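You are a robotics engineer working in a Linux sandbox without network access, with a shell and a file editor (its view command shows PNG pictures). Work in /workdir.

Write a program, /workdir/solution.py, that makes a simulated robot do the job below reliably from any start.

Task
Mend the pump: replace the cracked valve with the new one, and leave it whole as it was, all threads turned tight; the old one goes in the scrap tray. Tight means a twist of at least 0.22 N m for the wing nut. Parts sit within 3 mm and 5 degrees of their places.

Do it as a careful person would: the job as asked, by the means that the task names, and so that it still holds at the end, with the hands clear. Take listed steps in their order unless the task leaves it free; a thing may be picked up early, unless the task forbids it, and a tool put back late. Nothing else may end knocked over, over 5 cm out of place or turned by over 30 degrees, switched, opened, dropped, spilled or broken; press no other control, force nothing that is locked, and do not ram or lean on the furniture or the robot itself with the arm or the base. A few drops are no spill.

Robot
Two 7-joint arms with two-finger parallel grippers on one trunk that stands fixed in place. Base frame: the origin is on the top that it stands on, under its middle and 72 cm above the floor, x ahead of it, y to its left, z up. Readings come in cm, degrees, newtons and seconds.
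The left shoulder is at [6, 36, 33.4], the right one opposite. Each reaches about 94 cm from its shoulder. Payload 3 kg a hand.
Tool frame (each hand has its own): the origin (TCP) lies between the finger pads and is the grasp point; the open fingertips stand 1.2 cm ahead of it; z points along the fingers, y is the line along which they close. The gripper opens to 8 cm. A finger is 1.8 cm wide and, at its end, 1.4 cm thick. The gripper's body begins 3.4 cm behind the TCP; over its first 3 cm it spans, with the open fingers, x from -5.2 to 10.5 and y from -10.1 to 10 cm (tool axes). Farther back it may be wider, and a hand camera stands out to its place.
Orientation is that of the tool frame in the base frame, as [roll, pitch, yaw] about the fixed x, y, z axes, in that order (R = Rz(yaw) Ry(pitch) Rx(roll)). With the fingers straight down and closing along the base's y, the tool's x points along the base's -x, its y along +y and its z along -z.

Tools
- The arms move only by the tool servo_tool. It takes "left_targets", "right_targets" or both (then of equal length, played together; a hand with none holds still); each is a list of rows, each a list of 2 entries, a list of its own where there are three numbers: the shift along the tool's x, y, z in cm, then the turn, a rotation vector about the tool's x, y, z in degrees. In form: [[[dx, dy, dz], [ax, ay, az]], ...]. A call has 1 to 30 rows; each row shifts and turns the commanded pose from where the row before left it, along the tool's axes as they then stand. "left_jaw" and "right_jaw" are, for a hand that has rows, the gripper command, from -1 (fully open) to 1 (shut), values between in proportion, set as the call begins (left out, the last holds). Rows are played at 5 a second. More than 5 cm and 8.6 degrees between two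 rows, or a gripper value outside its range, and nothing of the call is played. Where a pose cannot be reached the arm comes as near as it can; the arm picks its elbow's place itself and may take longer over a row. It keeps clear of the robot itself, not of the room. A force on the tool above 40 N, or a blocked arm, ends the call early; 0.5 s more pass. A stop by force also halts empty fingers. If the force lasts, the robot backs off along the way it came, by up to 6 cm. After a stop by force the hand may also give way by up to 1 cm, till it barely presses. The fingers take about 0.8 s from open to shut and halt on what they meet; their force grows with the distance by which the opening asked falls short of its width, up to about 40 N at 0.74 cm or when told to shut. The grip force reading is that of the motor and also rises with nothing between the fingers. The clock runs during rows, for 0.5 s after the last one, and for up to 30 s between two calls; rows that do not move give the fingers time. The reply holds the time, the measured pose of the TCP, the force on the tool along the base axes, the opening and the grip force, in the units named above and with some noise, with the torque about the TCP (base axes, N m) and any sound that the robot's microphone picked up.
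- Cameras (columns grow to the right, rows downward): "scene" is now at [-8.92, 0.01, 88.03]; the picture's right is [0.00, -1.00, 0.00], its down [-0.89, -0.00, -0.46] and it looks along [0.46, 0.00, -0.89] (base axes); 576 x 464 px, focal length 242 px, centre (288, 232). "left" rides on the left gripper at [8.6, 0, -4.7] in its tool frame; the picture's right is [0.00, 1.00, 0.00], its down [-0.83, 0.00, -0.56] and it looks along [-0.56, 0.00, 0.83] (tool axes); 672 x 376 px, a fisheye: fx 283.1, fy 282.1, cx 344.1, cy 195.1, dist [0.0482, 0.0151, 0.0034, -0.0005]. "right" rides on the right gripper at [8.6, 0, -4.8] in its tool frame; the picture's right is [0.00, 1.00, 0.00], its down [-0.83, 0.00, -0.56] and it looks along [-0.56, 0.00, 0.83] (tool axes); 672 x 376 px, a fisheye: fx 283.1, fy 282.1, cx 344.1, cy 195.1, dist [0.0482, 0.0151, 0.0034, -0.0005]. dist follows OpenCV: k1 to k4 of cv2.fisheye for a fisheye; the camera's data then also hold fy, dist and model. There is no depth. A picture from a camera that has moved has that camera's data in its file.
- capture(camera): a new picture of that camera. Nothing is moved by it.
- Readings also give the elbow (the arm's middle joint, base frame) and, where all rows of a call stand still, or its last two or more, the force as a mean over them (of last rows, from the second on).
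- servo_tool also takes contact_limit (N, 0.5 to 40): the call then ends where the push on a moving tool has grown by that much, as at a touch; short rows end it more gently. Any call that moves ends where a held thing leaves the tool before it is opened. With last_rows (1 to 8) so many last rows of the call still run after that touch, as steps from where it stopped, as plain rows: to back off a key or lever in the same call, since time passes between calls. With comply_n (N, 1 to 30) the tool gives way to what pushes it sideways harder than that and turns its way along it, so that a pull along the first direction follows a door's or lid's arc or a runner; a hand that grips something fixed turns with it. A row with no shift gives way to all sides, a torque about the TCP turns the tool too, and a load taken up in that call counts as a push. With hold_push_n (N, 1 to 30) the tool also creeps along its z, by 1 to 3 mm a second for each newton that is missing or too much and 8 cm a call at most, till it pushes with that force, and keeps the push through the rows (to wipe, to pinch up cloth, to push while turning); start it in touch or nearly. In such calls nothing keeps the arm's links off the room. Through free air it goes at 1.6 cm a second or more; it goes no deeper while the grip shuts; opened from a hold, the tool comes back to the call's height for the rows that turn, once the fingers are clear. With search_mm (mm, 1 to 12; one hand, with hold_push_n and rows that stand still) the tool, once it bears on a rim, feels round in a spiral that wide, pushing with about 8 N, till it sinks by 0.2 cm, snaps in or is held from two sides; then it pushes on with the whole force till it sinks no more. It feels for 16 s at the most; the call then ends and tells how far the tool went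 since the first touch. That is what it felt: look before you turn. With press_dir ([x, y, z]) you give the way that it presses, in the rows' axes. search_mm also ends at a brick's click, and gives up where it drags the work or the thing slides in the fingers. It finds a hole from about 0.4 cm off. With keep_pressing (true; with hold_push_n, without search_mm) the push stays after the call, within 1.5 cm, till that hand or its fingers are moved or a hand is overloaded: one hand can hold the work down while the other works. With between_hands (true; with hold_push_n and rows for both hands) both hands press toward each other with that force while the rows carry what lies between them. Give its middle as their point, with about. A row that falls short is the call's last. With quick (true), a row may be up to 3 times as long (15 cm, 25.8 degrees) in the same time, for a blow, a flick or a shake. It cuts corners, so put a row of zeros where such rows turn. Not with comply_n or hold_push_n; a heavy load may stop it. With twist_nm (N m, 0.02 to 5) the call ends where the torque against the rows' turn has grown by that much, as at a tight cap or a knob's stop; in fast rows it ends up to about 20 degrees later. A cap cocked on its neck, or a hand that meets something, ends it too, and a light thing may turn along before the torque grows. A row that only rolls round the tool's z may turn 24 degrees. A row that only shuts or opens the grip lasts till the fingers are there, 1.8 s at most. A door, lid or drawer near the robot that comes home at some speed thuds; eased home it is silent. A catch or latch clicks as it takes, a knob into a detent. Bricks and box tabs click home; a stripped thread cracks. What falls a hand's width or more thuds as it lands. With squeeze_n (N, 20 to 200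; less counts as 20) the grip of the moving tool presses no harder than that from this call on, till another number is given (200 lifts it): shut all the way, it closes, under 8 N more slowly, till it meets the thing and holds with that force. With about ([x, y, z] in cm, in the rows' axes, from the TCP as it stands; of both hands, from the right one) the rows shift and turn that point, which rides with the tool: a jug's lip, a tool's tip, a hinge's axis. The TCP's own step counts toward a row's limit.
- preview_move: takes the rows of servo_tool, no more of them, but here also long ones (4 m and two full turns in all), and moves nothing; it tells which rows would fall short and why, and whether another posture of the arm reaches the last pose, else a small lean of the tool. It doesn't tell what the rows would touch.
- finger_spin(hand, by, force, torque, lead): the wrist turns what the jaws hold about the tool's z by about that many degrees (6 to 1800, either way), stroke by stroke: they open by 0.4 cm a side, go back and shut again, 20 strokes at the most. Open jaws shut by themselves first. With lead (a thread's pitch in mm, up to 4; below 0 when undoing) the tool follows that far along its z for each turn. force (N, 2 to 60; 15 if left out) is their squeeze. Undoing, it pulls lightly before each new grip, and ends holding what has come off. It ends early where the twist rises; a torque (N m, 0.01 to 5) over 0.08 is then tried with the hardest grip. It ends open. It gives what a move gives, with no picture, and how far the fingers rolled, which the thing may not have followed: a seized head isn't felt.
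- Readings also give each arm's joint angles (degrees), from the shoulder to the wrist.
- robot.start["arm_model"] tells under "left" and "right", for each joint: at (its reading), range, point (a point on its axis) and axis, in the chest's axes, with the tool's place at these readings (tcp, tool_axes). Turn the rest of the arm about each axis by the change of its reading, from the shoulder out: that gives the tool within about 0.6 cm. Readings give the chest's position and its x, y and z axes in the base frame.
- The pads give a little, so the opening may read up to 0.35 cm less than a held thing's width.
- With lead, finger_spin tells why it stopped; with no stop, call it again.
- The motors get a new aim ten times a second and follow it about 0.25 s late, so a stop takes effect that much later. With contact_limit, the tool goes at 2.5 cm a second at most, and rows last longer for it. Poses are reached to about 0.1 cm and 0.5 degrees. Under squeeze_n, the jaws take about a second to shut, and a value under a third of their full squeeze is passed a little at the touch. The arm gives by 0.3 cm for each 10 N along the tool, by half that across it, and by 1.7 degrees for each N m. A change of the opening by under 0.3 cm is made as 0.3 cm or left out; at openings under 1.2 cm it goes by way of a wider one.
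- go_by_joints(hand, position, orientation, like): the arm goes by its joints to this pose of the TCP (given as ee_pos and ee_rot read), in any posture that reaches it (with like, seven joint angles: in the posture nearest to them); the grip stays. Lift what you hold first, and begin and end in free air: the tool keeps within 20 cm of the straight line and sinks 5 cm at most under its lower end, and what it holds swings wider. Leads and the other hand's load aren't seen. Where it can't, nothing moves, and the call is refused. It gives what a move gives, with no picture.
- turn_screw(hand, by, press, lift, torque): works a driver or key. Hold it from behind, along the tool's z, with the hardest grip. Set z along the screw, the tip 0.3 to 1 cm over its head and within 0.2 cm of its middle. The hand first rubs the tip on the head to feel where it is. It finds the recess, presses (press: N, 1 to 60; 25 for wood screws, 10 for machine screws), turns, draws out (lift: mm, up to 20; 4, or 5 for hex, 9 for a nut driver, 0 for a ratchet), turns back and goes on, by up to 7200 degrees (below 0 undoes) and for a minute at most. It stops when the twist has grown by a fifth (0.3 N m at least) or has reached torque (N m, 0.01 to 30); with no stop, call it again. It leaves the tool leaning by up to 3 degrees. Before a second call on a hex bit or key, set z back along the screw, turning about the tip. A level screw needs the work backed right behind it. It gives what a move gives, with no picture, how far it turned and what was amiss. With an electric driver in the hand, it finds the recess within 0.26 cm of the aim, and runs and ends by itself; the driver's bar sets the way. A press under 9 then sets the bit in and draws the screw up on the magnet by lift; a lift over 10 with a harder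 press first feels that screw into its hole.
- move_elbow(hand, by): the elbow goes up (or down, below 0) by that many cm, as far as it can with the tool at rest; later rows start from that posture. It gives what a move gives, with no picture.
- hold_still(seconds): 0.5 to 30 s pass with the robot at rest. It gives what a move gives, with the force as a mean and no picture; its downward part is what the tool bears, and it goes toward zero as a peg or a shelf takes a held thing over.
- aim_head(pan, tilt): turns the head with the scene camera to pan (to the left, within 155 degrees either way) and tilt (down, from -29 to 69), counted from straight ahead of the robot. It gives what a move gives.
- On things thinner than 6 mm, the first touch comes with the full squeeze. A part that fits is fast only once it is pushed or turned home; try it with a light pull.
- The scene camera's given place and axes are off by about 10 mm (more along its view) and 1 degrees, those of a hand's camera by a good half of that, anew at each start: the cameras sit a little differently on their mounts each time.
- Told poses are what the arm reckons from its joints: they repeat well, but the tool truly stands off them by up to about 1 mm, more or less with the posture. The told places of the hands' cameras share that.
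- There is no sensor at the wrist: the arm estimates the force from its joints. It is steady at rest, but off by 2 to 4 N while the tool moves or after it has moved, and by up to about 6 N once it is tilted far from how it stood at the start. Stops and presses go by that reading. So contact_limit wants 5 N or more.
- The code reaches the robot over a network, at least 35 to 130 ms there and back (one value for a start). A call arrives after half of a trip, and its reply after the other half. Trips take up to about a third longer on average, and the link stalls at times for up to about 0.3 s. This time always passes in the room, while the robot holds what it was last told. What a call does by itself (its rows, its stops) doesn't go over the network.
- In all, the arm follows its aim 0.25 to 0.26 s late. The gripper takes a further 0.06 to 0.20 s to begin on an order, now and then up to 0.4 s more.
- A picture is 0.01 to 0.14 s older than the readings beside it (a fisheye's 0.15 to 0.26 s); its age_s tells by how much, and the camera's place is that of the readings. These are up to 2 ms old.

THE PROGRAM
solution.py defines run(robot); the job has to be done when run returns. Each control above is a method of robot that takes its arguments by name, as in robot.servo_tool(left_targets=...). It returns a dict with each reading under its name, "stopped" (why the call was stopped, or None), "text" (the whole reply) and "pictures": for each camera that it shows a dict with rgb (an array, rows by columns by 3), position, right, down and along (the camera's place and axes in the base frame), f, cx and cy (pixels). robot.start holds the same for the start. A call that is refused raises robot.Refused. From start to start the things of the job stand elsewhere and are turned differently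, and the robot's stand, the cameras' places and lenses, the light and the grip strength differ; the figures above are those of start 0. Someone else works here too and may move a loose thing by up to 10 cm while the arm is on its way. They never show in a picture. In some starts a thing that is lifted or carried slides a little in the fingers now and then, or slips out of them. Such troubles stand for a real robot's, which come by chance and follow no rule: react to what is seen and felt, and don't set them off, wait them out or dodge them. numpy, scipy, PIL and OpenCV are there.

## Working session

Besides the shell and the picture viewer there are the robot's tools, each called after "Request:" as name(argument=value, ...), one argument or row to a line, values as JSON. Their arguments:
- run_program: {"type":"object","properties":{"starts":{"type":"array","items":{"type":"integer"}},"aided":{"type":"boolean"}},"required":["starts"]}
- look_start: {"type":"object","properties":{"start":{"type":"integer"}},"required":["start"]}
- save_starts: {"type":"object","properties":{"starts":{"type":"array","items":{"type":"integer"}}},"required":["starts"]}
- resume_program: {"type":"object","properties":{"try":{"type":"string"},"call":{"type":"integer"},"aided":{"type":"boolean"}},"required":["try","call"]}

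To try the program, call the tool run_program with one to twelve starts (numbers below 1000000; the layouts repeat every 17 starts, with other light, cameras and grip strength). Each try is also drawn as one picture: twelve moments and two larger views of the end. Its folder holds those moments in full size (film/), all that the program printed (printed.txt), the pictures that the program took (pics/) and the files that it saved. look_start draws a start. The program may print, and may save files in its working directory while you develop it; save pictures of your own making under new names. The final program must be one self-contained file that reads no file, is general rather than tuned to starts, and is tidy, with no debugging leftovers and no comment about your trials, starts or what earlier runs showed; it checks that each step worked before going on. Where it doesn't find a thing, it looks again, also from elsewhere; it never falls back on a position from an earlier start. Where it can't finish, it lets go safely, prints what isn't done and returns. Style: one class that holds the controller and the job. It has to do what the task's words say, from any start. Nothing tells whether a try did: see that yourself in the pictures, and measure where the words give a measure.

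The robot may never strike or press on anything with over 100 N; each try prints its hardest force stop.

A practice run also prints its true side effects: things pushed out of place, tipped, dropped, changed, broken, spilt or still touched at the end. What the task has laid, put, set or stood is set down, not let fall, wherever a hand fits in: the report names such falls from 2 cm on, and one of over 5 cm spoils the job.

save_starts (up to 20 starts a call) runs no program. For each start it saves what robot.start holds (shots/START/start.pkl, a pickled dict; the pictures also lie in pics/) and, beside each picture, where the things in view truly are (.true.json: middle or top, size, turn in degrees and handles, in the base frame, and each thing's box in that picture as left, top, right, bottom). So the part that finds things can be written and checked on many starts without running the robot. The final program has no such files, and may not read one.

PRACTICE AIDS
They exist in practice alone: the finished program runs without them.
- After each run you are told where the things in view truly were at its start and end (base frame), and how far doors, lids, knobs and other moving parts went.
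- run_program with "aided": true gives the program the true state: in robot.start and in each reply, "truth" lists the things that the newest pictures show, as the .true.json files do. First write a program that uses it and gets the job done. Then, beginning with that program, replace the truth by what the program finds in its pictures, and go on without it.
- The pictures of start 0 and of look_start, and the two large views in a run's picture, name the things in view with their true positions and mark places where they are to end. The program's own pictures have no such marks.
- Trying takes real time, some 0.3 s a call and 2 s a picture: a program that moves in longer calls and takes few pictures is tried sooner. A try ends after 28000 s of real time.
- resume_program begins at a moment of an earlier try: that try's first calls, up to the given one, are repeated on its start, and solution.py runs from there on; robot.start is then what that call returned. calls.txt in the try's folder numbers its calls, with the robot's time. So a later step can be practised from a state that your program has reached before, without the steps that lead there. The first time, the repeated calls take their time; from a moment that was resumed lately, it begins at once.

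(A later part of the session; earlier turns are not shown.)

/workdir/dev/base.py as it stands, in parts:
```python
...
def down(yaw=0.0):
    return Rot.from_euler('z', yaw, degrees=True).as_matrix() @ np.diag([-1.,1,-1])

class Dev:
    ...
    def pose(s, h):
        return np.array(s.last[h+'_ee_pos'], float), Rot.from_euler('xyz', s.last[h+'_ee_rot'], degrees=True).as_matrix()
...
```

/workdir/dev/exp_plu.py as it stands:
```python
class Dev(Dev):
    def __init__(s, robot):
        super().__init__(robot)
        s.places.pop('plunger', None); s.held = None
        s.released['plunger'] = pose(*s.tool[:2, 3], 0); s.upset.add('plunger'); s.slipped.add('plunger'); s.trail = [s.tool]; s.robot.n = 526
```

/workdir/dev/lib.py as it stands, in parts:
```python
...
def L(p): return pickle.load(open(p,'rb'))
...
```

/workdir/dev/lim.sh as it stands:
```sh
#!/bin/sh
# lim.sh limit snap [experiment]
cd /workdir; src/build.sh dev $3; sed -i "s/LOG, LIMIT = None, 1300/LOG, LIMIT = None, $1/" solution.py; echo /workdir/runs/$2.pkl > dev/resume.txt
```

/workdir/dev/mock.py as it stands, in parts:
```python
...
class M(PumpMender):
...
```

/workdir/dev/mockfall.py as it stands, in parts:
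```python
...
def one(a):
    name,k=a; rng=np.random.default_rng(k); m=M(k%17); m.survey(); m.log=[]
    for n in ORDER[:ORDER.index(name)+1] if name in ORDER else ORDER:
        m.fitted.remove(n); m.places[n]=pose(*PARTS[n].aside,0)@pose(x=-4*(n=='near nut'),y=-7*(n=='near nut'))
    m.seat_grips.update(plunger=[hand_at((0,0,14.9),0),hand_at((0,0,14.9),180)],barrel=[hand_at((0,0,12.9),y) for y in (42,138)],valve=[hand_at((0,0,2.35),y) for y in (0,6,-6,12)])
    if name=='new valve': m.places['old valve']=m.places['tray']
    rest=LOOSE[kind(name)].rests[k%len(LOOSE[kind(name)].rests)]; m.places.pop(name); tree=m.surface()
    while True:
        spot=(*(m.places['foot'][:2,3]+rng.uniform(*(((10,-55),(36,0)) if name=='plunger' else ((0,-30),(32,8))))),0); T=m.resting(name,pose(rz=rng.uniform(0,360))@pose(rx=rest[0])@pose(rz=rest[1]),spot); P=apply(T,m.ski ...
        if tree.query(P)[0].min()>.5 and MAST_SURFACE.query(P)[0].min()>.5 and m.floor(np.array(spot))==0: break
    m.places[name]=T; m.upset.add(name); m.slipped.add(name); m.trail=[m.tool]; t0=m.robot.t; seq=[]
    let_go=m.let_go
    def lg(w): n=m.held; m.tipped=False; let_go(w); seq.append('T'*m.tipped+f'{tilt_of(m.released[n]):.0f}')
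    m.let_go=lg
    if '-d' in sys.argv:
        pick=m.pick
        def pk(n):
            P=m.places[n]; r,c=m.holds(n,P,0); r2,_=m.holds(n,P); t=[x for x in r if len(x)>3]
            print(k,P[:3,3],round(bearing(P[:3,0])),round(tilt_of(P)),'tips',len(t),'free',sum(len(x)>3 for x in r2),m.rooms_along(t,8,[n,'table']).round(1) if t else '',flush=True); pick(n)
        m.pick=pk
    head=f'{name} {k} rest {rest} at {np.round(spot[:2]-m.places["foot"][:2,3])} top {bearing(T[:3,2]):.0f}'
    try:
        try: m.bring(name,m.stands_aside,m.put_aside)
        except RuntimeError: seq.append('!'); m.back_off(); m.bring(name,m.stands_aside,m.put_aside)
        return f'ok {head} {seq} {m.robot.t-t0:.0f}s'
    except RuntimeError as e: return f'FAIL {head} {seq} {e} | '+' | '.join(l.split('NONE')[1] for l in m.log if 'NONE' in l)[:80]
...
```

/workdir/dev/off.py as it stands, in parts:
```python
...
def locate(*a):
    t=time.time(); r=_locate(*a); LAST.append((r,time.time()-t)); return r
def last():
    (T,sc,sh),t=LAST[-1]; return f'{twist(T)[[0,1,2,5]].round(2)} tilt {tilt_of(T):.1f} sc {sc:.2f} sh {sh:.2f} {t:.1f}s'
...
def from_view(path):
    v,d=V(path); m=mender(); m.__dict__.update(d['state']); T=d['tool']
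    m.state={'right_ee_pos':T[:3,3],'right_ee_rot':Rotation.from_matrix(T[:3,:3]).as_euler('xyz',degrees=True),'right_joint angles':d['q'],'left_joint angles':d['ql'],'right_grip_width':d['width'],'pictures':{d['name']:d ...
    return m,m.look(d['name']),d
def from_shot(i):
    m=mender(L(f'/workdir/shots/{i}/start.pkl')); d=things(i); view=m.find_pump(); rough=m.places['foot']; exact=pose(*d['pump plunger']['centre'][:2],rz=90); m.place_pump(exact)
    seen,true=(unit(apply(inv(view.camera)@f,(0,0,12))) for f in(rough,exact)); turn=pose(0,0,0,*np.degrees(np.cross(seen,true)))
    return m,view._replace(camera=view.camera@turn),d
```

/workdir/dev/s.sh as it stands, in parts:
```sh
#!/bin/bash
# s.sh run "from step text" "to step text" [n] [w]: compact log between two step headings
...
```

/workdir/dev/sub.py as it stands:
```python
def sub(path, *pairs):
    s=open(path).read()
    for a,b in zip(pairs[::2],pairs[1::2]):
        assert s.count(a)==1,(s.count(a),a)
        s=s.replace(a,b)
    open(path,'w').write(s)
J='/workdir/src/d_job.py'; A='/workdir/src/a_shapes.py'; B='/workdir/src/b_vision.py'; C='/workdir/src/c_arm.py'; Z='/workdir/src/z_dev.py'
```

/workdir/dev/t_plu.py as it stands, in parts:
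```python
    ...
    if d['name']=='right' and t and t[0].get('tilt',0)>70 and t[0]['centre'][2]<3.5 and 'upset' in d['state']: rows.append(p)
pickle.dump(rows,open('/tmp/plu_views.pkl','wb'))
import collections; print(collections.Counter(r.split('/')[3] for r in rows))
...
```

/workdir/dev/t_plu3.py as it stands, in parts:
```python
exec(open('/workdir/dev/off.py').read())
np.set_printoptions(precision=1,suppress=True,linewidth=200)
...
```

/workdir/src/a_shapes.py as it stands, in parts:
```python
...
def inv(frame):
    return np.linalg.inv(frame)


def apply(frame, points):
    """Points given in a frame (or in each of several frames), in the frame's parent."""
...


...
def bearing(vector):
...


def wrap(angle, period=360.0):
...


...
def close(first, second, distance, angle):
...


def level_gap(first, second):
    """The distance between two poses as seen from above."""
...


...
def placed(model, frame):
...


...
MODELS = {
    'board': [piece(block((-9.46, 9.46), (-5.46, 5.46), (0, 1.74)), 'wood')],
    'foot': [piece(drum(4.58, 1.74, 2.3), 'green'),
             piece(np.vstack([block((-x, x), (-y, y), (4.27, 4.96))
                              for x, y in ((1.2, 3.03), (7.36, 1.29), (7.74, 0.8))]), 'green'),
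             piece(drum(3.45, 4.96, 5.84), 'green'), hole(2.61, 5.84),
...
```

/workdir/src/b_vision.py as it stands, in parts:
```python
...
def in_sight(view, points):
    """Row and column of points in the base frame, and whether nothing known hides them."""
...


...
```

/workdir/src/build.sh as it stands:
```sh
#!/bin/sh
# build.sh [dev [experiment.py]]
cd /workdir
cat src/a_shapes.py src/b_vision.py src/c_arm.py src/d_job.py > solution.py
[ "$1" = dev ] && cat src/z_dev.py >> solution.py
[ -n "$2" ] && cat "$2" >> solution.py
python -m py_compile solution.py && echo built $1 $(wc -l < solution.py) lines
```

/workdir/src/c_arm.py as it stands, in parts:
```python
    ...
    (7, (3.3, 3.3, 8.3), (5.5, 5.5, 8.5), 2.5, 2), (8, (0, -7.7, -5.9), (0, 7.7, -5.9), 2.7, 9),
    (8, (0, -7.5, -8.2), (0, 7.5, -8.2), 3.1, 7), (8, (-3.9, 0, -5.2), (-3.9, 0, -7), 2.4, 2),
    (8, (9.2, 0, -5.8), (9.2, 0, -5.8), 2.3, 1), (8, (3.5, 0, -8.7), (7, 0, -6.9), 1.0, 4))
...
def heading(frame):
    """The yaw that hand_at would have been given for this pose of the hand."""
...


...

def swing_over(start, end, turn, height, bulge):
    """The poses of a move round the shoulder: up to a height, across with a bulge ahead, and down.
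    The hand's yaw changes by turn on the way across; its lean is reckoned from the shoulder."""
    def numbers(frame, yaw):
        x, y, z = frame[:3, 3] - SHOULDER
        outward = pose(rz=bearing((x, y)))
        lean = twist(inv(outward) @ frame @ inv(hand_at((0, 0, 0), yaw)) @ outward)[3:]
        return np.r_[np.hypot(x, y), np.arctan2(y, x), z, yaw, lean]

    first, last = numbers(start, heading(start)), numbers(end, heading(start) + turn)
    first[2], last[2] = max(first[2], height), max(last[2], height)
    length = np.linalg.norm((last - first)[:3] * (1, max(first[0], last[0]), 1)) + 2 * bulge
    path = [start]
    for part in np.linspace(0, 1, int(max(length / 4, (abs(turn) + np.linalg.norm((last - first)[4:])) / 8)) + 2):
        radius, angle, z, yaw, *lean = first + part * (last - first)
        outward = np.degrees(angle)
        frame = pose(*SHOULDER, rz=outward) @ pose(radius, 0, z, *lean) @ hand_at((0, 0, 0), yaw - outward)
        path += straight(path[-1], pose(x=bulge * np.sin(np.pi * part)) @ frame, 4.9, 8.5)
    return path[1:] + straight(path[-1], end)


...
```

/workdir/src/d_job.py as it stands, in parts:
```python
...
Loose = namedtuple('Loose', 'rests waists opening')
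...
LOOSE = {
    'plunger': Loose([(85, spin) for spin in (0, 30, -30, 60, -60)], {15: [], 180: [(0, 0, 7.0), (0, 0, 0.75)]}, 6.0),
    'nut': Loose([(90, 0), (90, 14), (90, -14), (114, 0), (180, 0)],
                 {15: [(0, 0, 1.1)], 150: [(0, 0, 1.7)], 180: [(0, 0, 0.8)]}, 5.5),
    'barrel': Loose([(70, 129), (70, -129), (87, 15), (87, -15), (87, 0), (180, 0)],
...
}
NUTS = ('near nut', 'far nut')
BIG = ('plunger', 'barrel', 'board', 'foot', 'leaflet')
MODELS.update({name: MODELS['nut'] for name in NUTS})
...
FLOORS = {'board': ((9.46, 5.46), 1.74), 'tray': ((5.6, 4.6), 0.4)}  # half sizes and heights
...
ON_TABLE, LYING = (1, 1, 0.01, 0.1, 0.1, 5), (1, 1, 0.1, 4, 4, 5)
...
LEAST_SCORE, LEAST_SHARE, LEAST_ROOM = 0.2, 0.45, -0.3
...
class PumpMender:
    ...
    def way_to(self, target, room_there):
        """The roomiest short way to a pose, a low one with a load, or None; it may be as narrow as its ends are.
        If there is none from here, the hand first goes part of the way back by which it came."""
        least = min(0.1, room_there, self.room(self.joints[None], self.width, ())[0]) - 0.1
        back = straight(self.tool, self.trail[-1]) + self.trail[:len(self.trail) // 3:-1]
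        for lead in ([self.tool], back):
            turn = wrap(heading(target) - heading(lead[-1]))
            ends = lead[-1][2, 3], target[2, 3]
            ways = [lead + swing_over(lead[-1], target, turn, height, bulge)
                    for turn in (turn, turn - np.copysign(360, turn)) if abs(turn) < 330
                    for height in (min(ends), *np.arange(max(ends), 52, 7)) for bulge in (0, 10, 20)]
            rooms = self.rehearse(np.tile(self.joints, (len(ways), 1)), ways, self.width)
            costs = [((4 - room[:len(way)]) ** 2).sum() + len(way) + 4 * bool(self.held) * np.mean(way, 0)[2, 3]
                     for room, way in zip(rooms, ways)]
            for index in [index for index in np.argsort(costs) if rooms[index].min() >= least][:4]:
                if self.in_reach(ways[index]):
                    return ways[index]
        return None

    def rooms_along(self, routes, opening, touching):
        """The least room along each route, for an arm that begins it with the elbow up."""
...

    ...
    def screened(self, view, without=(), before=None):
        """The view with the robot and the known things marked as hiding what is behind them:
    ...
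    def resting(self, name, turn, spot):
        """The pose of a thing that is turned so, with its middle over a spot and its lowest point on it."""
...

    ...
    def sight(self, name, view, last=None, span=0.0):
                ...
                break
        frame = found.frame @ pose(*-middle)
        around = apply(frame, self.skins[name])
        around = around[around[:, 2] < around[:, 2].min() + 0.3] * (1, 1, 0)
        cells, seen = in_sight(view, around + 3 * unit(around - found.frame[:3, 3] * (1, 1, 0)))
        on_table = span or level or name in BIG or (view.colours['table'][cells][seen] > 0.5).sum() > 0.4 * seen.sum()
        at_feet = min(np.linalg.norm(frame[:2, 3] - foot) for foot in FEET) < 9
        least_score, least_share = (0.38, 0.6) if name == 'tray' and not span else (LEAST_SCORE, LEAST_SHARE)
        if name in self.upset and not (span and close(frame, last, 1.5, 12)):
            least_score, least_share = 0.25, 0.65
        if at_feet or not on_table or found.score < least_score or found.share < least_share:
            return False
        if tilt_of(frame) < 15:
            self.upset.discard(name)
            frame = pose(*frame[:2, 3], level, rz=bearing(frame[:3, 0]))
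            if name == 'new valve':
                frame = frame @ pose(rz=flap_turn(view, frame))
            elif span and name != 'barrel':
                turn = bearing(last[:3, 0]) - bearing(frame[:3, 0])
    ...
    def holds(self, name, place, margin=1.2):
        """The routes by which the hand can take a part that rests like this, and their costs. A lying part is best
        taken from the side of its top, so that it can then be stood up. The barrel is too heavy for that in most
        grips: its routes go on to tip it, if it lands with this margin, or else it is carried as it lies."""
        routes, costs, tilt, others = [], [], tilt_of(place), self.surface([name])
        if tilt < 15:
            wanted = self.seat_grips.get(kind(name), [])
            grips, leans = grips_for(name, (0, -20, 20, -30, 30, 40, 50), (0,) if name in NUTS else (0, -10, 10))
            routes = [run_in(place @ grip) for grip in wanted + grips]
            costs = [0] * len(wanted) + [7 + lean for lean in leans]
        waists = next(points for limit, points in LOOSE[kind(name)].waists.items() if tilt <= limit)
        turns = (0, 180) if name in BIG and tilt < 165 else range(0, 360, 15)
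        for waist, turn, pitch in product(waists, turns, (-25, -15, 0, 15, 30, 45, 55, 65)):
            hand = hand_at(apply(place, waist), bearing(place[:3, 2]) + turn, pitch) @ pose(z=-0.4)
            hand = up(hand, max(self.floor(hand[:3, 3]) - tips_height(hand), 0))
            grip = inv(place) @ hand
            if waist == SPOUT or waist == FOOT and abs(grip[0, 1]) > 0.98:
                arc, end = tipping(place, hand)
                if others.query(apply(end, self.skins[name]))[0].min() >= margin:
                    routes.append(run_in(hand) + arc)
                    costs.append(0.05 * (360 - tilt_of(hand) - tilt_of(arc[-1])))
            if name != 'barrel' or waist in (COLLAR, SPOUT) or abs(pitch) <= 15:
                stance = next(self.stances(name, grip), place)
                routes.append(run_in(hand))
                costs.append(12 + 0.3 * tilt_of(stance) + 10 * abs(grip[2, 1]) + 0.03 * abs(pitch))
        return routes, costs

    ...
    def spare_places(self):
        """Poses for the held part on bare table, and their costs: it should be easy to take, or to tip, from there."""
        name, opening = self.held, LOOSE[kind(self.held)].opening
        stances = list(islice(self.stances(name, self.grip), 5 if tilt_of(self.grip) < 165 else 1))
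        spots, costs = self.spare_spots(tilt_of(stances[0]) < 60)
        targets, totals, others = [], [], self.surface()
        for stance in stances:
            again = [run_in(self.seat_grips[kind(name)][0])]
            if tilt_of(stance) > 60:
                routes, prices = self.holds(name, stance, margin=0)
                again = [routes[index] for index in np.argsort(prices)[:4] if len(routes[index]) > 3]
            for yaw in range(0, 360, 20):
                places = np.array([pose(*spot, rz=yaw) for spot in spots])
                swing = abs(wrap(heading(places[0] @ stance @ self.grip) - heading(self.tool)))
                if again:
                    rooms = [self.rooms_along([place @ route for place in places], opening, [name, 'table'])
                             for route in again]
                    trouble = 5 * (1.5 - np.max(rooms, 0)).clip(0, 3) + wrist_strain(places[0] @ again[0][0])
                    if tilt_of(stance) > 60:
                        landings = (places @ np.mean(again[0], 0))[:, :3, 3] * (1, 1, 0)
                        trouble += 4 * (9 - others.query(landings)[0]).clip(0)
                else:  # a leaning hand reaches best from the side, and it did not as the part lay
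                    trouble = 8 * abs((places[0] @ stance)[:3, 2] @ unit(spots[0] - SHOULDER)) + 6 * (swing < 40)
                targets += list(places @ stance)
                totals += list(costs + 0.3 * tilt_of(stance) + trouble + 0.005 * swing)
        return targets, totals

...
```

```bash
cd /workdir && cat > dev/t_plu4.py <<'E'
exec(open('/workdir/dev/off.py').read())
np.set_printoptions(precision=2,suppress=True,linewidth=200)
def one(p):
    try: m,view,d=from_view(p)
    except Exception as e: return None
    t=[t for t in d['truth'] if t['name']=='pump plunger'][0]
    if t['centre'][2]<0 or m.held: return None
    c=np.array(t['centre']); cells,seen=in_sight(view._replace(hidden=view.hidden*False),c[None])
    if np.linalg.norm(view.camera[:3,3]-c)>45 or (not seen[0] and np.linalg.norm(view.camera[:3,3]-c)>14): return None
    m.upset={'plunger'}; v=m.screened(view,['plunger',*FLOORS]); mid=pose(*m.skins['plunger'].mean(0)); model=placed(MODELS['plunger'],inv(mid)); out=[]
    for spin in (0,30,-30,60,-60):
        f=locate(model,[m.resting('plunger',pose(rz=y)@pose(rx=85)@pose(rz=spin),(*c[:2],0))@mid for y in range(0,360,15)],(2,2,0),.5,[(0,0,12)],v,LYING,3)
        T=f.frame@inv(mid); out.append((f.score,f.share,np.linalg.norm(apply(T,(0,0,8.03))[:2]-c[:2]),wrap(bearing(T[:3,2])-t['yaw']-90)))
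    return p[14:],np.linalg.norm(view.camera[:3,3]-c),np.array(out)
from multiprocessing import Pool
rows=[r for r in Pool(2).map(one,L('/tmp/plu_views.pkl')[::2]) if r]
pickle.dump(rows,open('/tmp/plu_rows.pkl','wb'))
for p,dist,o in rows:
    b=np.argmax(o[:,0]+2*o[:,1]); print(p[:-4].replace('start','').replace('/view',''),round(dist),'0:',o[0],'best',(0,30,-30,60,-60)[b],o[b])
E
OMP_NUM_THREADS=1 python dev/t_plu4.py | cut -c1-120 | sed 's/  */ /g' | tail -75
```

```text
022_121_146 32 0: [ 0.42 0.67 0.25 -172.33] best -60 [ 0.48 0.77 0.24 -172.13]
022_121_179 20 0: [ 0.39 0.76 0.48 -171.58] best -30 [ 0.41 0.78 0.5 -171.52]
022_121_246 37 0: [ 0.56 0.62 0.23 -172.18] best 60 [ 0.54 0.66 0.24 -172.32]
022_121_305 25 0: [ 0.24 0.73 0.13 -170.98] best -60 [ 0.34 0.78 0.14 -171.58]
022_121_316 25 0: [ 0.17 0.47 0.19 -169.35] best -30 [ 0.2 0.69 0.1 -171.03]
022_121_324 25 0: [ 0.17 0.51 0.29 -169.75] best -60 [ 0.27 0.8 0.08 -171.01]
022_121_332 25 0: [ 0.16 0.52 0.29 -169.71] best -60 [ 0.27 0.72 0.07 -171.36]
022_121_366 27 0: [ 0.27 0.61 0.03 -172.34] best -60 [ 0.42 0.76 0.02 -171.92]
022_121_401 37 0: [ 0.33 0.71 0.04 -172.92] best -60 [ 0.49 0.82 0.1 -171.99]
022_121_426 14 0: [ 0.21 0.49 0.44 -174.54] best -60 [ 0.27 0.57 0.31 -172.48]
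022_121_441 36 0: [ 0.39 0.85 0.12 -172.14] best -60 [ 0.35 0.88 0.13 -172.05]
022_121_50 29 0: [ 0.37 0.68 0.18 -172.3 ] best -60 [ 0.45 0.74 0.1 -172.8 ]
022_122_50 13 0: [ 0.25 0.64 0.04 -3.36] best 30 [ 0.29 0.73 0.02 -3.32]
022_123_123 25 0: [0.26 0.61 1. 2.94] best 60 [0.27 0.7 1.01 3.16]
022_123_133 12 0: [0.29 0.47 0.83 0.97] best -60 [0.31 0.49 0.8 0.67]
022_123_143 13 0: [0.26 0.52 0.72 2.15] best -60 [0.27 0.53 0.7 2.3 ]
022_123_42 12 0: [ 0.25 0.43 0.81 -10.64] best 60 [ 0.38 0.53 0.75 -9.06]
022_123_52 14 0: [ 0.21 0.48 0.61 -9.11] best 60 [ 0.24 0.52 0.63 -9.04]
022_123_63 13 0: [ 0.29 0.4 0.76 -8.81] best 60 [ 0.32 0.43 0.75 -8.82]
022_123_73 12 0: [ 0.25 0.44 0.82 -10.54] best 60 [ 0.38 0.55 0.77 -8.82]
022_123_83 14 0: [ 0.23 0.46 0.57 -9.27] best 60 [ 0.24 0.48 0.6 -9.21]
022_123_96 13 0: [ 0.3 0.53 0.74 -9.02] best 60 [ 0.31 0.57 0.73 -8.97]
022_124_311 17 0: [0.17 0.56 0.44 2.4 ] best 30 [ 0.22 0.66 0.23 -0.17]
022_125_38 40 0: [ 0.43 0.76 0.19 -2.62] best 30 [ 0.45 0.83 0.18 -2.4 ]
022_127_39 44 0: [ 0.44 0.76 0.28 178.28] best 30 [ 0.48 0.76 0.3 179.77]
022_129_44 13 0: [ 0.35 0.63 0.04 176.76] best 30 [ 0.35 0.76 0.07 177.17]
023_132_35 44 0: [ 0.44 0.72 0.13 -0.13] best 0 [ 0.44 0.72 0.13 -0.13]
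023_134_42 43 0: [ 0.1 0.56 2. -172.64] best 30 [ 0.11 0.65 0.79 175.4 ]
023_134_53 35 0: [ 0.36 0.55 0.14 170.15] best 30 [ 0.39 0.69 0.15 170.2 ]
023_134_65 42 0: [ 0.33 0.75 0.13 169.83] best 0 [ 0.33 0.75 0.13 169.83]
025_145_492 30 0: [ 0.34 0.65 0.33 -24.79] best -60 [ 0.39 0.66 0.34 -25.02]
025_145_503 41 0: [ 0.15 0.7 0.35 -26.43] best 0 [ 0.15 0.7 0.35 -26.43]
025_145_527 19 0: [ 0.37 0.65 0.1 -25.14] best 60 [ 0.41 0.68 0.1 -25.16]
025_145_551 33 0: [ 0.33 0.65 0.22 -4.43] best 30 [ 0.46 0.79 0.22 -4.47]
025_145_571 20 0: [ 0.28 0.54 0.25 -3.49] best 30 [ 0.31 0.64 0.23 -3.41]
025_145_584 27 0: [ 0.32 0.68 0.1 -3.73] best 30 [ 0.36 0.68 0.1 -3.81]
025_148_102 14 0: [ 0.23 0.57 0.1 -176.08] best -30 [ 0.36 0.83 0.07 -176.15]
025_148_117 14 0: [ 0.26 0.57 0.15 -176.16] best -30 [ 0.3 0.73 0.14 -176.22]
025_148_38 20 0: [ 0.29 0.65 0.19 -172.52] best -60 [ 0.34 0.7 0.19 -172.54]
025_148_59 19 0: [ 0.37 0.59 0.26 -177.58] best -30 [ 0.39 0.69 0.26 -177.56]
025_148_74 34 0: [ 0.46 0.74 0.21 -179.29] best -60 [ 0.46 0.78 0.21 -179.29]
025_148_94 20 0: [ 0.31 0.65 0.14 -175.9 ] best -30 [ 0.34 0.73 0.14 -175.89]
025_155_128 37 0: [ 0.22 0.37 0.54 138.36] best 60 [ 0.23 0.43 0.58 137.71]
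025_155_171 37 0: [ 0.22 0.42 0.62 137.17] best 60 [ 0.23 0.43 0.6 137.36]
025_155_34 45 0: [ 0.15 0.3 0.62 -116.56] best -60 [ 0.2 0.4 0.85 -113.18]
025_155_46 38 0: [ 0.21 0.37 0.51 145.27] best -30 [ 0.23 0.42 1.28 170.15]
025_155_89 37 0: [ 0.22 0.41 0.58 137.34] best 0 [ 0.22 0.41 0.58 137.34]
028_115_465 32 0: [ 0.38 0.7 0.11 -7.34] best 60 [ 0.39 0.83 0.11 -7.46]
028_115_489 20 0: [ 0.37 0.66 0.24 179.25] best -30 [ 0.41 0.65 0.27 179.27]
028_115_509 34 0: [ 0.38 0.66 0.1 178.06] best 30 [ 0.42 0.73 0.09 178.09]
028_115_522 34 0: [ 0.37 0.68 0.11 177.85] best 30 [ 0.41 0.79 0.1 178.2 ]
028_115_532 34 0: [ 0.42 0.67 0.14 177.97] best 30 [ 0.41 0.8 0.14 178.01]
028_115_542 34 0: [ 0.39 0.66 0.1 177.99] best 30 [ 0.41 0.82 0.1 177.99]
028_115_552 34 0: [ 0.4 0.66 0.11 177.95] best 30 [ 0.42 0.8 0.11 178.02]
028_115_562 34 0: [ 0.41 0.68 0.11 178. ] best 30 [ 0.42 0.77 0.1 178.25]
028_115_573 34 0: [ 0.4 0.66 0.09 177.89] best 30 [ 0.42 0.77 0.09 178.09]
028_115_583 34 0: [ 0.39 0.68 0.07 178.04] best 30 [ 0.42 0.78 0.06 178.28]
028_115_593 34 0: [ 0.4 0.67 0.13 178.01] best 30 [ 0.42 0.81 0.14 178. ]
028_115_613 20 0: [ 0.38 0.71 0.18 177.85] best 30 [ 0.41 0.71 0.19 177.87]
028_115_636 19 0: [ 0.39 0.64 0.04 178.72] best 60 [ 0.35 0.7 0.08 -179.18]
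046_172_528 19 0: [0.21 0.59 0.09 0.94] best -60 [0.2 0.61 0.14 1.18]
046_172_538 19 0: [0.26 0.62 0.13 1.01] best -60 [0.29 0.68 0.19 1.06]
046_172_558 19 0: [0.31 0.67 0.19 1.98] best -60 [0.35 0.71 0.2 2.02]
046_172_580 19 0: [0.3 0.77 0.3 0.93] best 0 [0.3 0.77 0.3 0.93]
046_172_600 19 0: [0.28 0.71 0.23 1.65] best -60 [0.31 0.74 0.22 1.65]
046_172_620 19 0: [0.24 0.62 0.18 0.98] best 30 [0.24 0.66 0.2 0.98]
046_172_641 19 0: [0.27 0.71 0.15 0.93] best 60 [0.29 0.72 0.14 0.94]
046_172_661 19 0: [0.26 0.67 0.11 1.37] best -60 [0.29 0.7 0.12 1.31]
046_172_681 19 0: [0.29 0.72 0.27 0.3 ] best 0 [0.29 0.72 0.27 0.3 ]
046_172_701 35 0: [0.35 0.67 0.11 1.1 ] best -60 [0.33 0.69 0.08 0.99]
046_172_721 19 0: [0.27 0.59 0.16 1.71] best -60 [0.28 0.65 0.15 1.72]
046_172_731 26 0: [0.21 0.78 0.11 1.64] best 0 [0.21 0.78 0.11 1.64]
```

```bash
cd /workdir && cp src/d_job.py dev/d_job_v12.py && cp src/c_arm.py dev/c_arm_v12.py && python - <<'E'
exec(open('dev/sub.py').read())
sub(J,
"""    'plunger': Loose([(85, spin) for spin in (0, 30, -30, 60, -60)], {15: [], 180: [(0, 0, 7.0), (0, 0, 0.75)]}, 6.0),
""", """    'plunger': Loose([(85, spin) for spin in (0, 30, -30, 60, -60)],
                     {15: [], 180: [(0, 0, 12.2), (0, 0, 7.8), (0, 0, 0.75)]}, 6.0),
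""",
"""product(waists, turns, (-25, -15, 0, 15, 30, 45, 55, 65)):""",
"""product(waists, turns, LEANS + (-8, 8) * (name == 'plunger')):""",
"""NUTS = ('near nut', 'far nut')
""", """LEANS = (-25, -15, 0, 15, 30, 45, 55, 65)  # of the hand in a makeshift grip
NUTS = ('near nut', 'far nut')
""",
"""np.argsort(prices)[:4] if len(routes[index]) > 3]""", """np.argsort(prices)[:4]
                         if name == 'plunger' or len(routes[index]) > 3]""",
"""        if name in self.upset and not (span and close(frame, last, 1.5, 12)):
            least_score, least_share = 0.25, 0.65
""", """        if name in self.upset:
            unmoved = span and level_gap(frame, last) < 1.5 and frame[:3, 2] @ last[:3, 2] > 0.98
            least_score, least_share = (0.15, LEAST_SHARE) if unmoved else (0.25, 0.65)
""",
"""            ways = [lead + swing_over(lead[-1], target, turn, height, bulge)
                    for turn in (turn, turn - np.copysign(360, turn)) if abs(turn) < 330
                    for height in (min(ends), *np.arange(max(ends), 52, 7)) for bulge in (0, 10, 20)]
""", """            shapes = [*product((min(ends), *np.arange(max(ends), 52, 7)), (0, 10, 20)),
                      *product((min(ends),), (0, 10), (8, 14, 20) if self.held else ())]
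            ways = [lead + swing_over(lead[-1], target, turn, *shape)
                    for turn in (turn, turn - np.copysign(360, turn)) if abs(turn) < 330 for shape in shapes]
""")
sub(C,
"""def swing_over(start, end, turn, height, bulge):
    \"\"\"The poses of a move round the shoulder: up to a height, across with a bulge ahead, and down.
    The hand's yaw changes by turn on the way across; its lean is reckoned from the shoulder.\"\"\"
""", """def swing_over(start, end, turn, height, bulge, ledge=None):
    \"\"\"The poses of a move round the shoulder: up to a height, across with a bulge ahead, and down.
    The hand's yaw changes by turn on the way across; its lean is reckoned from the shoulder.
    With a ledge, it keeps as low as the lower end except for that far from the higher one.\"\"\"
""",
"""        outward = np.degrees(angle)
""", """        if ledge:
            from_high_end = level_gap(start, end) * (part if first[2] > last[2] else 1 - part)
            z = np.interp(from_high_end, (ledge, ledge + 6), np.sort((first[2], last[2]))[::-1])
        outward = np.degrees(angle)
""")
E
export OMP_NUM_THREADS=1; time python dev/mockfall.py plunger 30 | cut -c1-150
```

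```text
ok plunger 0 rest (85, 0) at [ 27. -40.] top -75 ['0'] 47s
ok plunger 1 rest (85, 30) at [ 35. -38.] top 62 ['85', '0'] 46s
ok plunger 2 rest (85, -30) at [ 17. -39.] top -157 ['85', '0'] 51s
ok plunger 3 rest (85, 60) at [ 12. -42.] top -162 ['85', '0'] 54s
ok plunger 4 rest (85, -60) at [ 35. -27.] top -99 ['0'] 29s
ok plunger 5 rest (85, 0) at [ 31. -11.] top 96 ['0'] 17s
ok plunger 6 rest (85, 30) at [ 24. -36.] top 43 ['0'] 32s
ok plunger 7 rest (85, -30) at [26. -6.] top -171 ['0'] 19s
ok plunger 8 rest (85, 60) at [19. -1.] top 25 ['0'] 18s
ok plunger 9 rest (85, -60) at [ 33. -39.] top 127 ['0'] 24s
ok plunger 10 rest (85, 0) at [ 35. -44.] top -152 ['0'] 36s
ok plunger 11 rest (85, 30) at [ 13. -28.] top 127 ['0'] 29s
ok plunger 12 rest (85, -30) at [17. -3.] top -22 ['0'] 19s
FAIL plunger 13 rest (85, 60) at [32. -8.] top -158 ['!'] the hand cannot get at the plunger |  best room -0.4 |  best room -0.4 |  best room -0.4 |  
ok plunger 14 rest (85, -60) at [ 32. -35.] top 163 ['0'] 22s
ok plunger 15 rest (85, 0) at [ 28. -10.] top 34 ['0'] 22s
ok plunger 16 rest (85, 30) at [ 25. -31.] top -56 ['0'] 17s
ok plunger 17 rest (85, -30) at [ 32. -46.] top 111 ['0'] 39s
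ok plunger 18 rest (85, 60) at [ 20. -16.] top 11 ['0'] 18s
ok plunger 19 rest (85, -60) at [21. -4.] top 9 ['85', '0'] 52s
ok plunger 20 rest (85, 0) at [ 17. -30.] top -46 ['0'] 41s
ok plunger 21 rest (85, 30) at [ 30. -22.] top 166 ['0'] 44s
ok plunger 22 rest (85, -30) at [ 20. -44.] top -58 ['0'] 29s
ok plunger 23 rest (85, 60) at [ 28. -20.] top -44 ['0'] 19s
ok plunger 24 rest (85, -60) at [ 23. -24.] top 115 ['85', '0'] 44s
ok plunger 25 rest (85, 0) at [ 14. -55.] top -12 ['0'] 31s
ok plunger 26 rest (85, 30) at [ 23. -42.] top -66 ['0'] 39s
ok plunger 27 rest (85, -30) at [ 28. -38.] top -46 ['0'] 18s
ok plunger 28 rest (85, 60) at [32. -6.] top -174 ['0'] 18s
ok plunger 29 rest (85, -60) at [ 11. -27.] top 97 ['0'] 37s
real	2m35.581s
user	5m1.390s
sys	0m3.735s
```

```bash
cd /workdir && sed -i "s/(((10,-55),(36,0)) if name=='plunger'/((((10,-55),(36,0)) if k<100 else ((-3,-22),(30,12))) if name=='plunger'/" dev/mockfall.py && export OMP_NUM_THREADS=1; time python dev/mockfall.py plunger $(seq 100 139) | cut -c1-170
```

```text
ok plunger 100 rest (85, 0) at [18. -2.] top 126 ['85', '0'] 33s
ok plunger 101 rest (85, 30) at [ 28. -10.] top -167 ['0'] 20s
ok plunger 102 rest (85, -30) at [16.  3.] top -119 ['85', '0'] 45s
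ok plunger 103 rest (85, 60) at [ -1. -21.] top -87 ['85', '0'] 61s
ok plunger 104 rest (85, -60) at [21. -8.] top 142 ['0'] 27s
ok plunger 105 rest (85, 0) at [26. -4.] top 130 ['85', '0'] 33s
ok plunger 106 rest (85, 30) at [ 29. -21.] top -46 ['0'] 37s
ok plunger 107 rest (85, -30) at [18. -6.] top 91 ['0'] 17s
ok plunger 108 rest (85, 60) at [25. -1.] top -48 ['0'] 22s
FAIL plunger 109 rest (85, -60) at [15.  7.] top -180 ['85', '85', '85', '85', '85', '!', '85', '85', '85', '85', '85'] the plunger does not stay where it is put | 
ok plunger 110 rest (85, 0) at [28. -5.] top 167 ['0'] 18s
ok plunger 111 rest (85, 30) at [ 28. -12.] top 129 ['0'] 17s
ok plunger 112 rest (85, -30) at [ -2. -19.] top 89 ['85', '0'] 63s
ok plunger 113 rest (85, 60) at [17. -6.] top -90 ['0'] 16s
ok plunger 114 rest (85, -60) at [ 21. -17.] top 66 ['0'] 20s
ok plunger 115 rest (85, 0) at [20. -1.] top 106 ['85', '0'] 51s
ok plunger 116 rest (85, 30) at [26. -6.] top 25 ['85', '0'] 44s
ok plunger 117 rest (85, -30) at [ 26. -17.] top 127 ['0'] 17s
ok plunger 118 rest (85, 60) at [ 26. -20.] top -161 ['0'] 18s
ok plunger 119 rest (85, -60) at [ 16. -21.] top 112 ['85', '0'] 55s
ok plunger 120 rest (85, 0) at [ 25. -20.] top 0 ['0'] 27s
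ok plunger 121 rest (85, 30) at [ 18. -12.] top -153 ['0'] 36s
ok plunger 122 rest (85, -30) at [ 24. -16.] top 46 ['0'] 25s
ok plunger 123 rest (85, 60) at [ 20. -20.] top -11 ['0'] 30s
ok plunger 124 rest (85, -60) at [ 30. -13.] top 168 ['0'] 24s
ok plunger 125 rest (85, 0) at [25. -5.] top 50 ['0'] 17s
ok plunger 126 rest (85, 30) at [ 29. -18.] top -53 ['0'] 16s
ok plunger 127 rest (85, -30) at [ 27. -11.] top 121 ['0'] 17s
ok plunger 128 rest (85, 60) at [19. -6.] top 66 ['0'] 20s
ok plunger 129 rest (85, -60) at [26.  4.] top -165 ['0'] 22s
ok plunger 130 rest (85, 0) at [ 12. -19.] top 20 ['0'] 29s
ok plunger 131 rest (85, 30) at [18. -2.] top 102 ['85', '0'] 45s
ok plunger 132 rest (85, -30) at [15. 10.] top -101 ['85', '0'] 57s
ok plunger 133 rest (85, 60) at [29. -5.] top 40 ['85', '0'] 41s
ok plunger 134 rest (85, -60) at [ 23. -12.] top -163 ['0'] 22s
ok plunger 135 rest (85, 0) at [ 15. -12.] top -126 ['0'] 35s
ok plunger 136 rest (85, 30) at [9. 6.] top 92 ['0'] 23s
ok plunger 137 rest (85, -30) at [ 25. -13.] top 64 ['0'] 18s
ok plunger 138 rest (85, 60) at [ 18. -16.] top -61 ['0'] 16s
ok plunger 139 rest (85, -60) at [ 22. -14.] top -137 ['0'] 18s
real	4m16.483s
user	8m16.012s
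sys	0m5.570s
```

```bash
cd /workdir && export OMP_NUM_THREADS=1; cat > /tmp/d.py <<'E'
import sys
sys.argv=['x','-v']
exec(open('/workdir/dev/mockfall.py').read().split("if __name__")[0])
pick=M.pick
def pk(s,n):
    P=s.places[n]; r,c=s.holds(n,P); rooms=s.rooms_along(r,6,[n,'table'])
    print('PICK',P[:3,3],'top',round(bearing(P[:3,2])),'spin',round(np.degrees(np.arctan2(P[2,0],P[2,1]))),'best',[(round((inv(P)@r[i][2])[2,3]),round(heading(r[i][2])),round(c[i]),round(rooms[i],1)) for i in np.argsort(np.array(c)-30*rooms.clip(max=.3))[:6]]); pick(s,n)
M.pick=pk
print(one(('plunger',K)))
E
(echo K=109; cat /tmp/d.py) > /tmp/d1.py; (echo K=13; cat /tmp/d.py) > /tmp/d2.py; python /tmp/d2.py | sed 's/np.float64//g' | cut -c1-200 | head -12 > /tmp/o2 & python /tmp/d1.py | sed 's/np.float64//g' | cut -c1-200 | head -16; wait; cat /tmp/o2
```

```text
   survey     None      [10.6 11.2 34. ] yaw 70->70 lean [-0.  0.] room 4.0 q [ 64. -14.  20. 132.   5.  61.  10.] t 9 cpu 0.3
   survey     None      [15.8 13.6 34. ] yaw 160->160 lean [0. 0.] room 4.0 q [ 68.  -8.  10. 126.   2.  61. -82.] t 13 cpu 0.3
   survey     None      [13.7 11.4 34. ] yaw 115->115 lean [-0.  0.] room 4.0 q [ 66. -12.  14. 131.   3.  61. -37.] t 15 cpu 0.3
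PICK [35.3 21.6  2.1] top -180 spin -60 best [(1, -180, 38, (0.4)), (1, 0, 38, (1.0)), (1, 0, 38, (1.1)), (1, -180, 38, (1.1)), (1, -180, 38, (1.0)), (1, 0, 38, (1.0))]
   pick       None      [34.6 21.6  2.6] yaw 180->180 lean [  0. -15.] room 1.1 q [  49.   41.   12.   97.    6.   51. -125.] t 20 cpu 0.5
   put_aside  plunger   [ 36.4 -28.2   2.6] yaw 70->70 lean [  0. -15.] room 3.5 q [  14.    5.    9.  164.   86.   10. -132.] t 28 cpu 2.5
PICK [ 36.2 -28.8   2.1] top 70 spin -60 best [(12, -110, 12, (-0.4)), (12, 70, 12, (-0.4)), (12, 70, 12, (-0.5)), (1, 70, 38, (1.1)), (1, 70, 38, (1.1)), (1, 70, 38, (1.0))]
   pick       None      [ 36.4 -28.1   2.6] yaw 70->70 lean [-0.  0.] room 1.1 q [  2.  -2.  13. 171.   3.  11. -57.] t 35 cpu 0.2
   put_aside  plunger   [ 40.4 -37.1   2.6] yaw 70->70 lean [0. 0.] room 4.0 q [-14.   6.  10. 165.  -7.   9. -67.] t 41 cpu 0.7
PICK [ 40.2 -37.8   2.1] top 70 spin -60 best [(12, 70, 12, (-0.4)), (12, 70, 12, (-0.5)), (1, 70, 38, (1.1)), (12, -110, 38, (0.3)), (1, 70, 38, (1.1)), (1, 70, 38, (1.0))]
   pick       None      [ 40.4 -37.1   2.6] yaw 70->70 lean [0. 0.] room 1.1 q [-17.   1.  15. 166.  -1.  13. -71.] t 47 cpu 0.3
   put_aside  plunger   [ 40.4 -37.1   2.6] yaw 70->70 lean [0. 0.] room 4.0 q [-19.   6.  15. 165. -10.   9. -65.] t 53 cpu 0.7
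PICK [ 40.2 -37.8   2.1] top 70 spin -60 best [(12, 70, 12, (-0.4)), (12, 70, 12, (-0.5)), (1, 70, 38, (1.1)), (1, 70, 38, (1.1)), (1, 70, 38, (1.0)), (8, -110, 38, (1.0))]
   pick       None      [ 40.4 -37.1   2.6] yaw 70->70 lean [-0. -0.] room 1.1 q [-26.   1.  23. 166.  -2.  13. -70.] t 59 cpu 0.3
   put_aside  plunger   [ 40.4 -37.1   2.6] yaw 70->70 lean [0. 0.] room 4.0 q [-28.   7.  22. 165. -15.   9. -61.] t 65 cpu 0.9
PICK [ 40.2 -37.8   2.1] top 70 spin -60 best [(12, 70, 12, (-0.4)), (12, 70, 12, (-0.5)), (1, 70, 38, (1.1)), (12, -110, 38, (0.3)), (1, 70, 38, (1.1)), (1, 70, 38, (1.0))]
   survey     None      [15.6 16.2 34. ] yaw 70->70 lean [-0.  0.] room 3.9 q [ 80.  -3.   0. 121.   0.  62.  10.] t 16 cpu 0.3
   survey     None      [20.8 18.6 34. ] yaw 160->160 lean [0. 0.] room 4.0 q [ 77.   3.  -3. 114.   0.  63. -85.] t 19 cpu 0.3
   survey     None      [18.7 16.4 34. ] yaw 115->115 lean [-0.  0.] room 4.0 q [ 79.  -2.  -2. 119.  -0.  62. -39.] t 22 cpu 0.3
PICK [57.2 15.1  2.1] top -158 spin 60 best [(12, 22, 12, (-0.4)), (12, -158, 12, (-0.4)), (12, -158, 12, (-0.7)), (12, 22, 12, (-0.7)), (12, 22, 13, (-0.9)), (12, -158, 13, (-1.2))]
   pick       None      NONE best room -0.4
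   pick       None      NONE best room -0.4
   change_hands None      [ 36. -26.  42.] yaw 45->45 lean [0. 0.] room 4.0 q [ 43. -48. -19. 145. -14.  82. -12.] t 26 cpu 0.3
   pick       None      NONE best room -0.4
PICK [57.2 15.1  2.1] top -158 spin 60 best [(12, 22, 12, (-0.4)), (12, -158, 12, (-0.4)), (12, -158, 12, (-0.7)), (12, 22, 12, (-0.7)), (12, 22, 13, (-0.9)), (12, -158, 13, (-1.2))]
   pick       None      NONE best room -0.4
   pick       None      NONE best room -0.4
   pick       None      NONE best room -0.4
```

```bash
cd /workdir && python - <<'E'
exec(open('dev/sub.py').read())
sub(C,"(8, (-3.9, 0, -5.2), (-3.9, 0, -7), 2.4, 2)","(8, (-3.9, 0, -5.5), (-3.9, 0, -7), 2.4, 2)")
E
export OMP_NUM_THREADS=1; time python dev/mockfall.py plunger 13 109 3 4 8 9 14 18 19 23 24 103 104 108 113 114 119 | cut -c1-170; dev/lim.sh 1100 043_start172/snap_437 dev/exp_plu.py
```

```text
FAIL plunger 13 rest (85, 60) at [32. -8.] top -158 ['!'] the hand cannot get at the plunger |  best room -0.4 |  best room -0.4 |  best room -0.4 |  best room -0.4 |  be
ok plunger 109 rest (85, -60) at [15.  7.] top -180 ['85', '0'] 32s
ok plunger 3 rest (85, 60) at [ 12. -42.] top -162 ['85', '0'] 54s
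ok plunger 4 rest (85, -60) at [ 35. -27.] top -99 ['0'] 29s
ok plunger 8 rest (85, 60) at [19. -1.] top 25 ['0'] 18s
ok plunger 9 rest (85, -60) at [ 33. -39.] top 127 ['0'] 24s
ok plunger 14 rest (85, -60) at [ 32. -35.] top 163 ['0'] 22s
ok plunger 18 rest (85, 60) at [ 20. -16.] top 11 ['0'] 18s
ok plunger 19 rest (85, -60) at [21. -4.] top 9 ['85', '0'] 52s
ok plunger 23 rest (85, 60) at [ 28. -20.] top -44 ['0'] 19s
ok plunger 24 rest (85, -60) at [ 23. -24.] top 115 ['0'] 29s
ok plunger 103 rest (85, 60) at [ -1. -21.] top -87 ['85', '0'] 61s
ok plunger 104 rest (85, -60) at [21. -8.] top 142 ['0'] 27s
ok plunger 108 rest (85, 60) at [25. -1.] top -48 ['0'] 22s
ok plunger 113 rest (85, 60) at [17. -6.] top -90 ['0'] 16s
ok plunger 114 rest (85, -60) at [ 21. -17.] top 66 ['0'] 20s
ok plunger 119 rest (85, -60) at [ 16. -21.] top 112 ['0'] 32s
built dev 1714 lines
real	1m15.074s
user	2m25.972s
sys	0m1.922s
```

Request:
resume_program(
  try="runs/042_start172",
  call=526,
  aided=true,
)

```text
start 172: the program ran to its end; ended at 1107 s after 103 calls; force stops 0; side effects: none; picture: runs/047_start172/film.png
truly, at the start (base frame, cm): new valve middle [19.5, -6.9, 1.1], turned -126.0 degrees; pump barrel middle [8.9, 15.0, 12.6], turned -90.0 degrees; pump plunger middle [12.0, 15.0, 17.9], turned -90.0 degrees; wing nut middle [12.0, 21.4, 20.1], turned -90.0 degrees; wing nut middle [12.0, 8.6, 20.1], turned -90.0 degrees; scrap top [4.0, -21.0, 0.4], turned 0.0 degrees; leaflet middle [31.5, 41.5, 13.3], turned -75.0 degrees
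truly, at the end (base frame, cm): pump barrel middle [8.9, 15.0, 12.7], turned -90.0 degrees; pump plunger middle [52.5, -17.7, 2.8], turned -10.0 degrees; wing nut middle [12.0, 21.4, 20.1], turned 136.0 degrees; wing nut middle [12.0, 8.6, 20.1], turned -160.0 degrees; cracked valve middle [3.9, -20.3, 1.5], turned -145.0 degrees; scrap top [4.0, -21.0, 0.4], turned 0.0 degrees
Trying to put in the plunger: the plunger slipped out of the fingers
Trying to put in the plunger: the hand cannot get at the plunger
Trying to put in the plunger: the hand cannot get at the plunger
Trying to put in the plunger: the hand cannot get at the plunger
CRASH KeyError('out of time')
```

```bash
cd /workdir; K=plu dev/s.sh 047_start172 "put in the plunger" "clear" 75 175
```

```text
=== put in the plunger (snap_526) t=854.8 cpu=1
 view_528 plunger[39.3,-24.5,2.8]/40/85
 sight plunger NONE upset
 reach NONE of 9 best room -0.5
#530 867.4 outlooks 30 {jaw1.0} p[43.32,-21.97,21.97] r[179.8,-0.1,95.3] F[-0.2,0.8,-2.6] Tz0.26 w0.0 
 reach [ 43.32 -21.94 22. ] yaw 275 lean [-0. 0.] room 2.1 of 9
 view_533 plunger[39.3,-24.5,2.8]/40/85
 sight plunger [ 44.58 -30.48 1.87] yaw -139 tilt 83 upset
#535 904.6 pick 30 {jaw-0.5} p[36.08,-20.65,9.61] r[179.9,-7.9,-49.2] F[0.0,1.5,1.5] Tz0.37 w6.02 
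#536 905.4 pick 1 {jaw-0.5} p[36.11,-20.64,9.62] r[179.9,-7.9,-49.2] F[-0.4,1.7,1.4] Tz0.34 w6.02 
 reach [ 36.62 -21.27 3.65] yaw 131 lean [-0. 8.] room 1.5 of 60
 view_539 plunger[39.3,-24.5,2.8]/40/85
 sight plunger [ 44.59 -30.51 2.09] yaw -139 tilt 85 upset
#540 909.9 move<take<pick 2 p[36.3,-20.92,6.53] r[179.9,-8.0,-49.3] F[-1.0,0.1,1.0] Tz0.25 w6.02 
#541 911.6 take<pick<bring 4 {lim12} p[36.53,-21.36,3.55] r[179.9,-8.0,-48.8] F[-0.8,0.6,0.3] Tz0.48 w6.02 
#542 913.0 take<pick<bring 1 {jaw1.0} p[36.51,-21.37,3.53] r[179.8,-8.0,-48.9] F[-0.9,0.8,0.2] Tz0.47 w0.7 
#545 924.2 reach 30 p[36.18,-20.6,9.87] r[-179.1,-7.9,-54.0] F[0.0,0.1,-1.8] Tz0.3 w0.0 STOP stopped in row 4 : the held thing left the tool; 
!!! RuntimeError('the plunger slipped out of the fingers') ['bring:1548','insert:1383','put_aside:1325','reach:875','approach:1689','approach:865','travel:708','play:699','cal
#546 925.0 back_off<<module><_run_code 1 p[36.21,-20.59,9.89] r[-179.0,-8.0,-53.9] F[0.1,-0.1,-1.9] Tz0.25 w0.0 
=== put in the plunger (snap_547) t=926.3 cpu=45
 view_549 plunger[52.5,-17.7,2.8]/-10/85
 sight plunger [ 51.77 -25.53 2.03] yaw 171 tilt 85 upset
 reach NONE of 60 best room -5.7
 view_551 plunger[52.5,-17.7,2.8]/-10/85
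 sight plunger [ 51.78 -25.52 2.03] yaw 171 tilt 85 upset
 reach NONE of 60 best room -5.7
 view_553 plunger[52.5,-17.7,2.8]/-10/85
 sight plunger [ 51.77 -25.53 2.05] yaw 172 tilt 85 upset
#555 941.0 reach 15 {jaw1.0} p[36.02,-25.92,41.98] r[-179.8,0.1,-135.1] F[-0.2,2.0,-0.5] Tz0.19 w0.0 
 reach [ 36. -26. 42.] yaw 45 lean [0. 0.] room 4.0 of 16
 reach NONE of 60 best room -6.3
!!! RuntimeError('the hand cannot get at the plunger') ['bring:1546','pick:1261']
#559 946.6 back_off<<module><_run_code 1 p[14.17,26.11,115.16] r[-0.2,80.2,-50.5] F[0.3,2.2,-1.0] Tz-0.19 w8.01 left joints allow a turn about the tool's z of: [220.0,-130.0]
=== put in the plunger (snap_569) t=957.1 cpu=53
 reach NONE of 60 best room -5.7
 view_573 plunger[52.5,-17.7,2.8]/-10/85
 sight plunger NONE upset
 sight plunger NONE upset
#575 974.8 outlooks 28 {jaw1.0} p[44.1,-25.38,22.12] r[-179.8,0.2,-180.0] F[-0.8,0.9,0.3] Tz0.33 w0.0 
 reach [ 43.77 -25.52 22. ] yaw 360 lean [0. 0.] room 4.0 of 9
 view_578 plunger[52.5,-17.7,2.8]/-10/85
 sight plunger [ 51.76 -25.51 1.9 ] yaw 171 tilt 84 upset
 reach NONE of 60 best room -5.7
 view_580 plunger[52.5,-17.7,2.8]/-10/85
 sight plunger [ 51.74 -25.49 1.93] yaw 171 tilt 84 upset
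#582 1007.8 reach 9 {jaw1.0} p[35.96,-26.17,41.98] r[179.6,0.1,-135.0] F[0.6,1.5,-0.4] Tz0.09 w0.0 
 reach [ 36. -26. 42.] yaw 45 lean [0. 0.] room 4.0 of 16
 reach NONE of 60 best room -6.3
!!! RuntimeError('the hand cannot get at the plunger') ['bring:1546','pick:1261']
#586 1013.7 back_off<<module><_run_code 1 p[12.83,25.15,115.19] r[0.3,80.2,-57.3] F[-0.7,1.3,-2.0] Tz-0.03 w8.01 left joints allow a turn about the tool's z of: [220.0,-130.0]
=== put in the plunger (snap_596) t=1024.1 cpu=86
 reach NONE of 60 best room -5.7
 view_600 plunger[52.5,-17.7,2.8]/-10/85
 sight plunger NONE upset
 sight plunger NONE upset
#602 1041.6 outlooks 28 {jaw1.0} p[43.91,-25.19,22.03] r[179.7,0.1,-179.8] F[0.3,1.0,1.7] Tz0.28 w0.0 
 reach [ 43.74 -25.47 22. ] yaw 360 lean [0. 0.] room 4.0 of 9
 view_605 plunger[52.5,-17.7,2.8]/-10/85
 sight plunger [ 51.81 -25.53 1.89] yaw 171 tilt 84 upset
 reach NONE of 60 best room -5.8
 view_607 plunger[52.5,-17.7,2.8]/-10/85
 sight plunger [ 51.8 -25.55 1.96] yaw 171 tilt 84 upset
#609 1073.8 reach 9 {jaw1.0} p[35.94,-25.92,41.96] r[-179.6,0.0,-135.1] F[1.2,1.0,-1.4] Tz0.32 w0.0 
 reach [ 36. -26. 42.] yaw 45 lean [0. 0.] room 4.0 of 16
 reach NONE of 60 best room -6.3
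!!! RuntimeError('the hand cannot get at the plunger') ['bring:1546','pick:1261']
#613 1079.4 back_off<<module><_run_code 1 p[12.91,25.12,115.17] r[-0.6,80.1,-58.3] F[1.4,2.8,-3.3] Tz-0.25 w8.01 left joints allow a turn about the tool's z of: [220.0,-130.0]
=== put in the plunger (snap_623) t=1089.8 cpu=117
 reach NONE of 60 best room -5.8
 view_627 plunger[52.5,-17.7,2.8]/-10/85
 sight plunger NONE upset
 sight plunger NONE upset
#629 1107.4 outlooks 28 {jaw1.0} p[44.03,-26.1,21.99] r[-179.7,0.3,179.9] F[0.2,1.3,0.5] Tz0.23 w0.0 
!!! KeyError('out of time') ['bring:1546','pick:1245','find:1054','<genexpr>:1054','outlooks:1040','approach:1689','approach:869','in_reach:822','f:1625']
Traceback (most recent call last):
```

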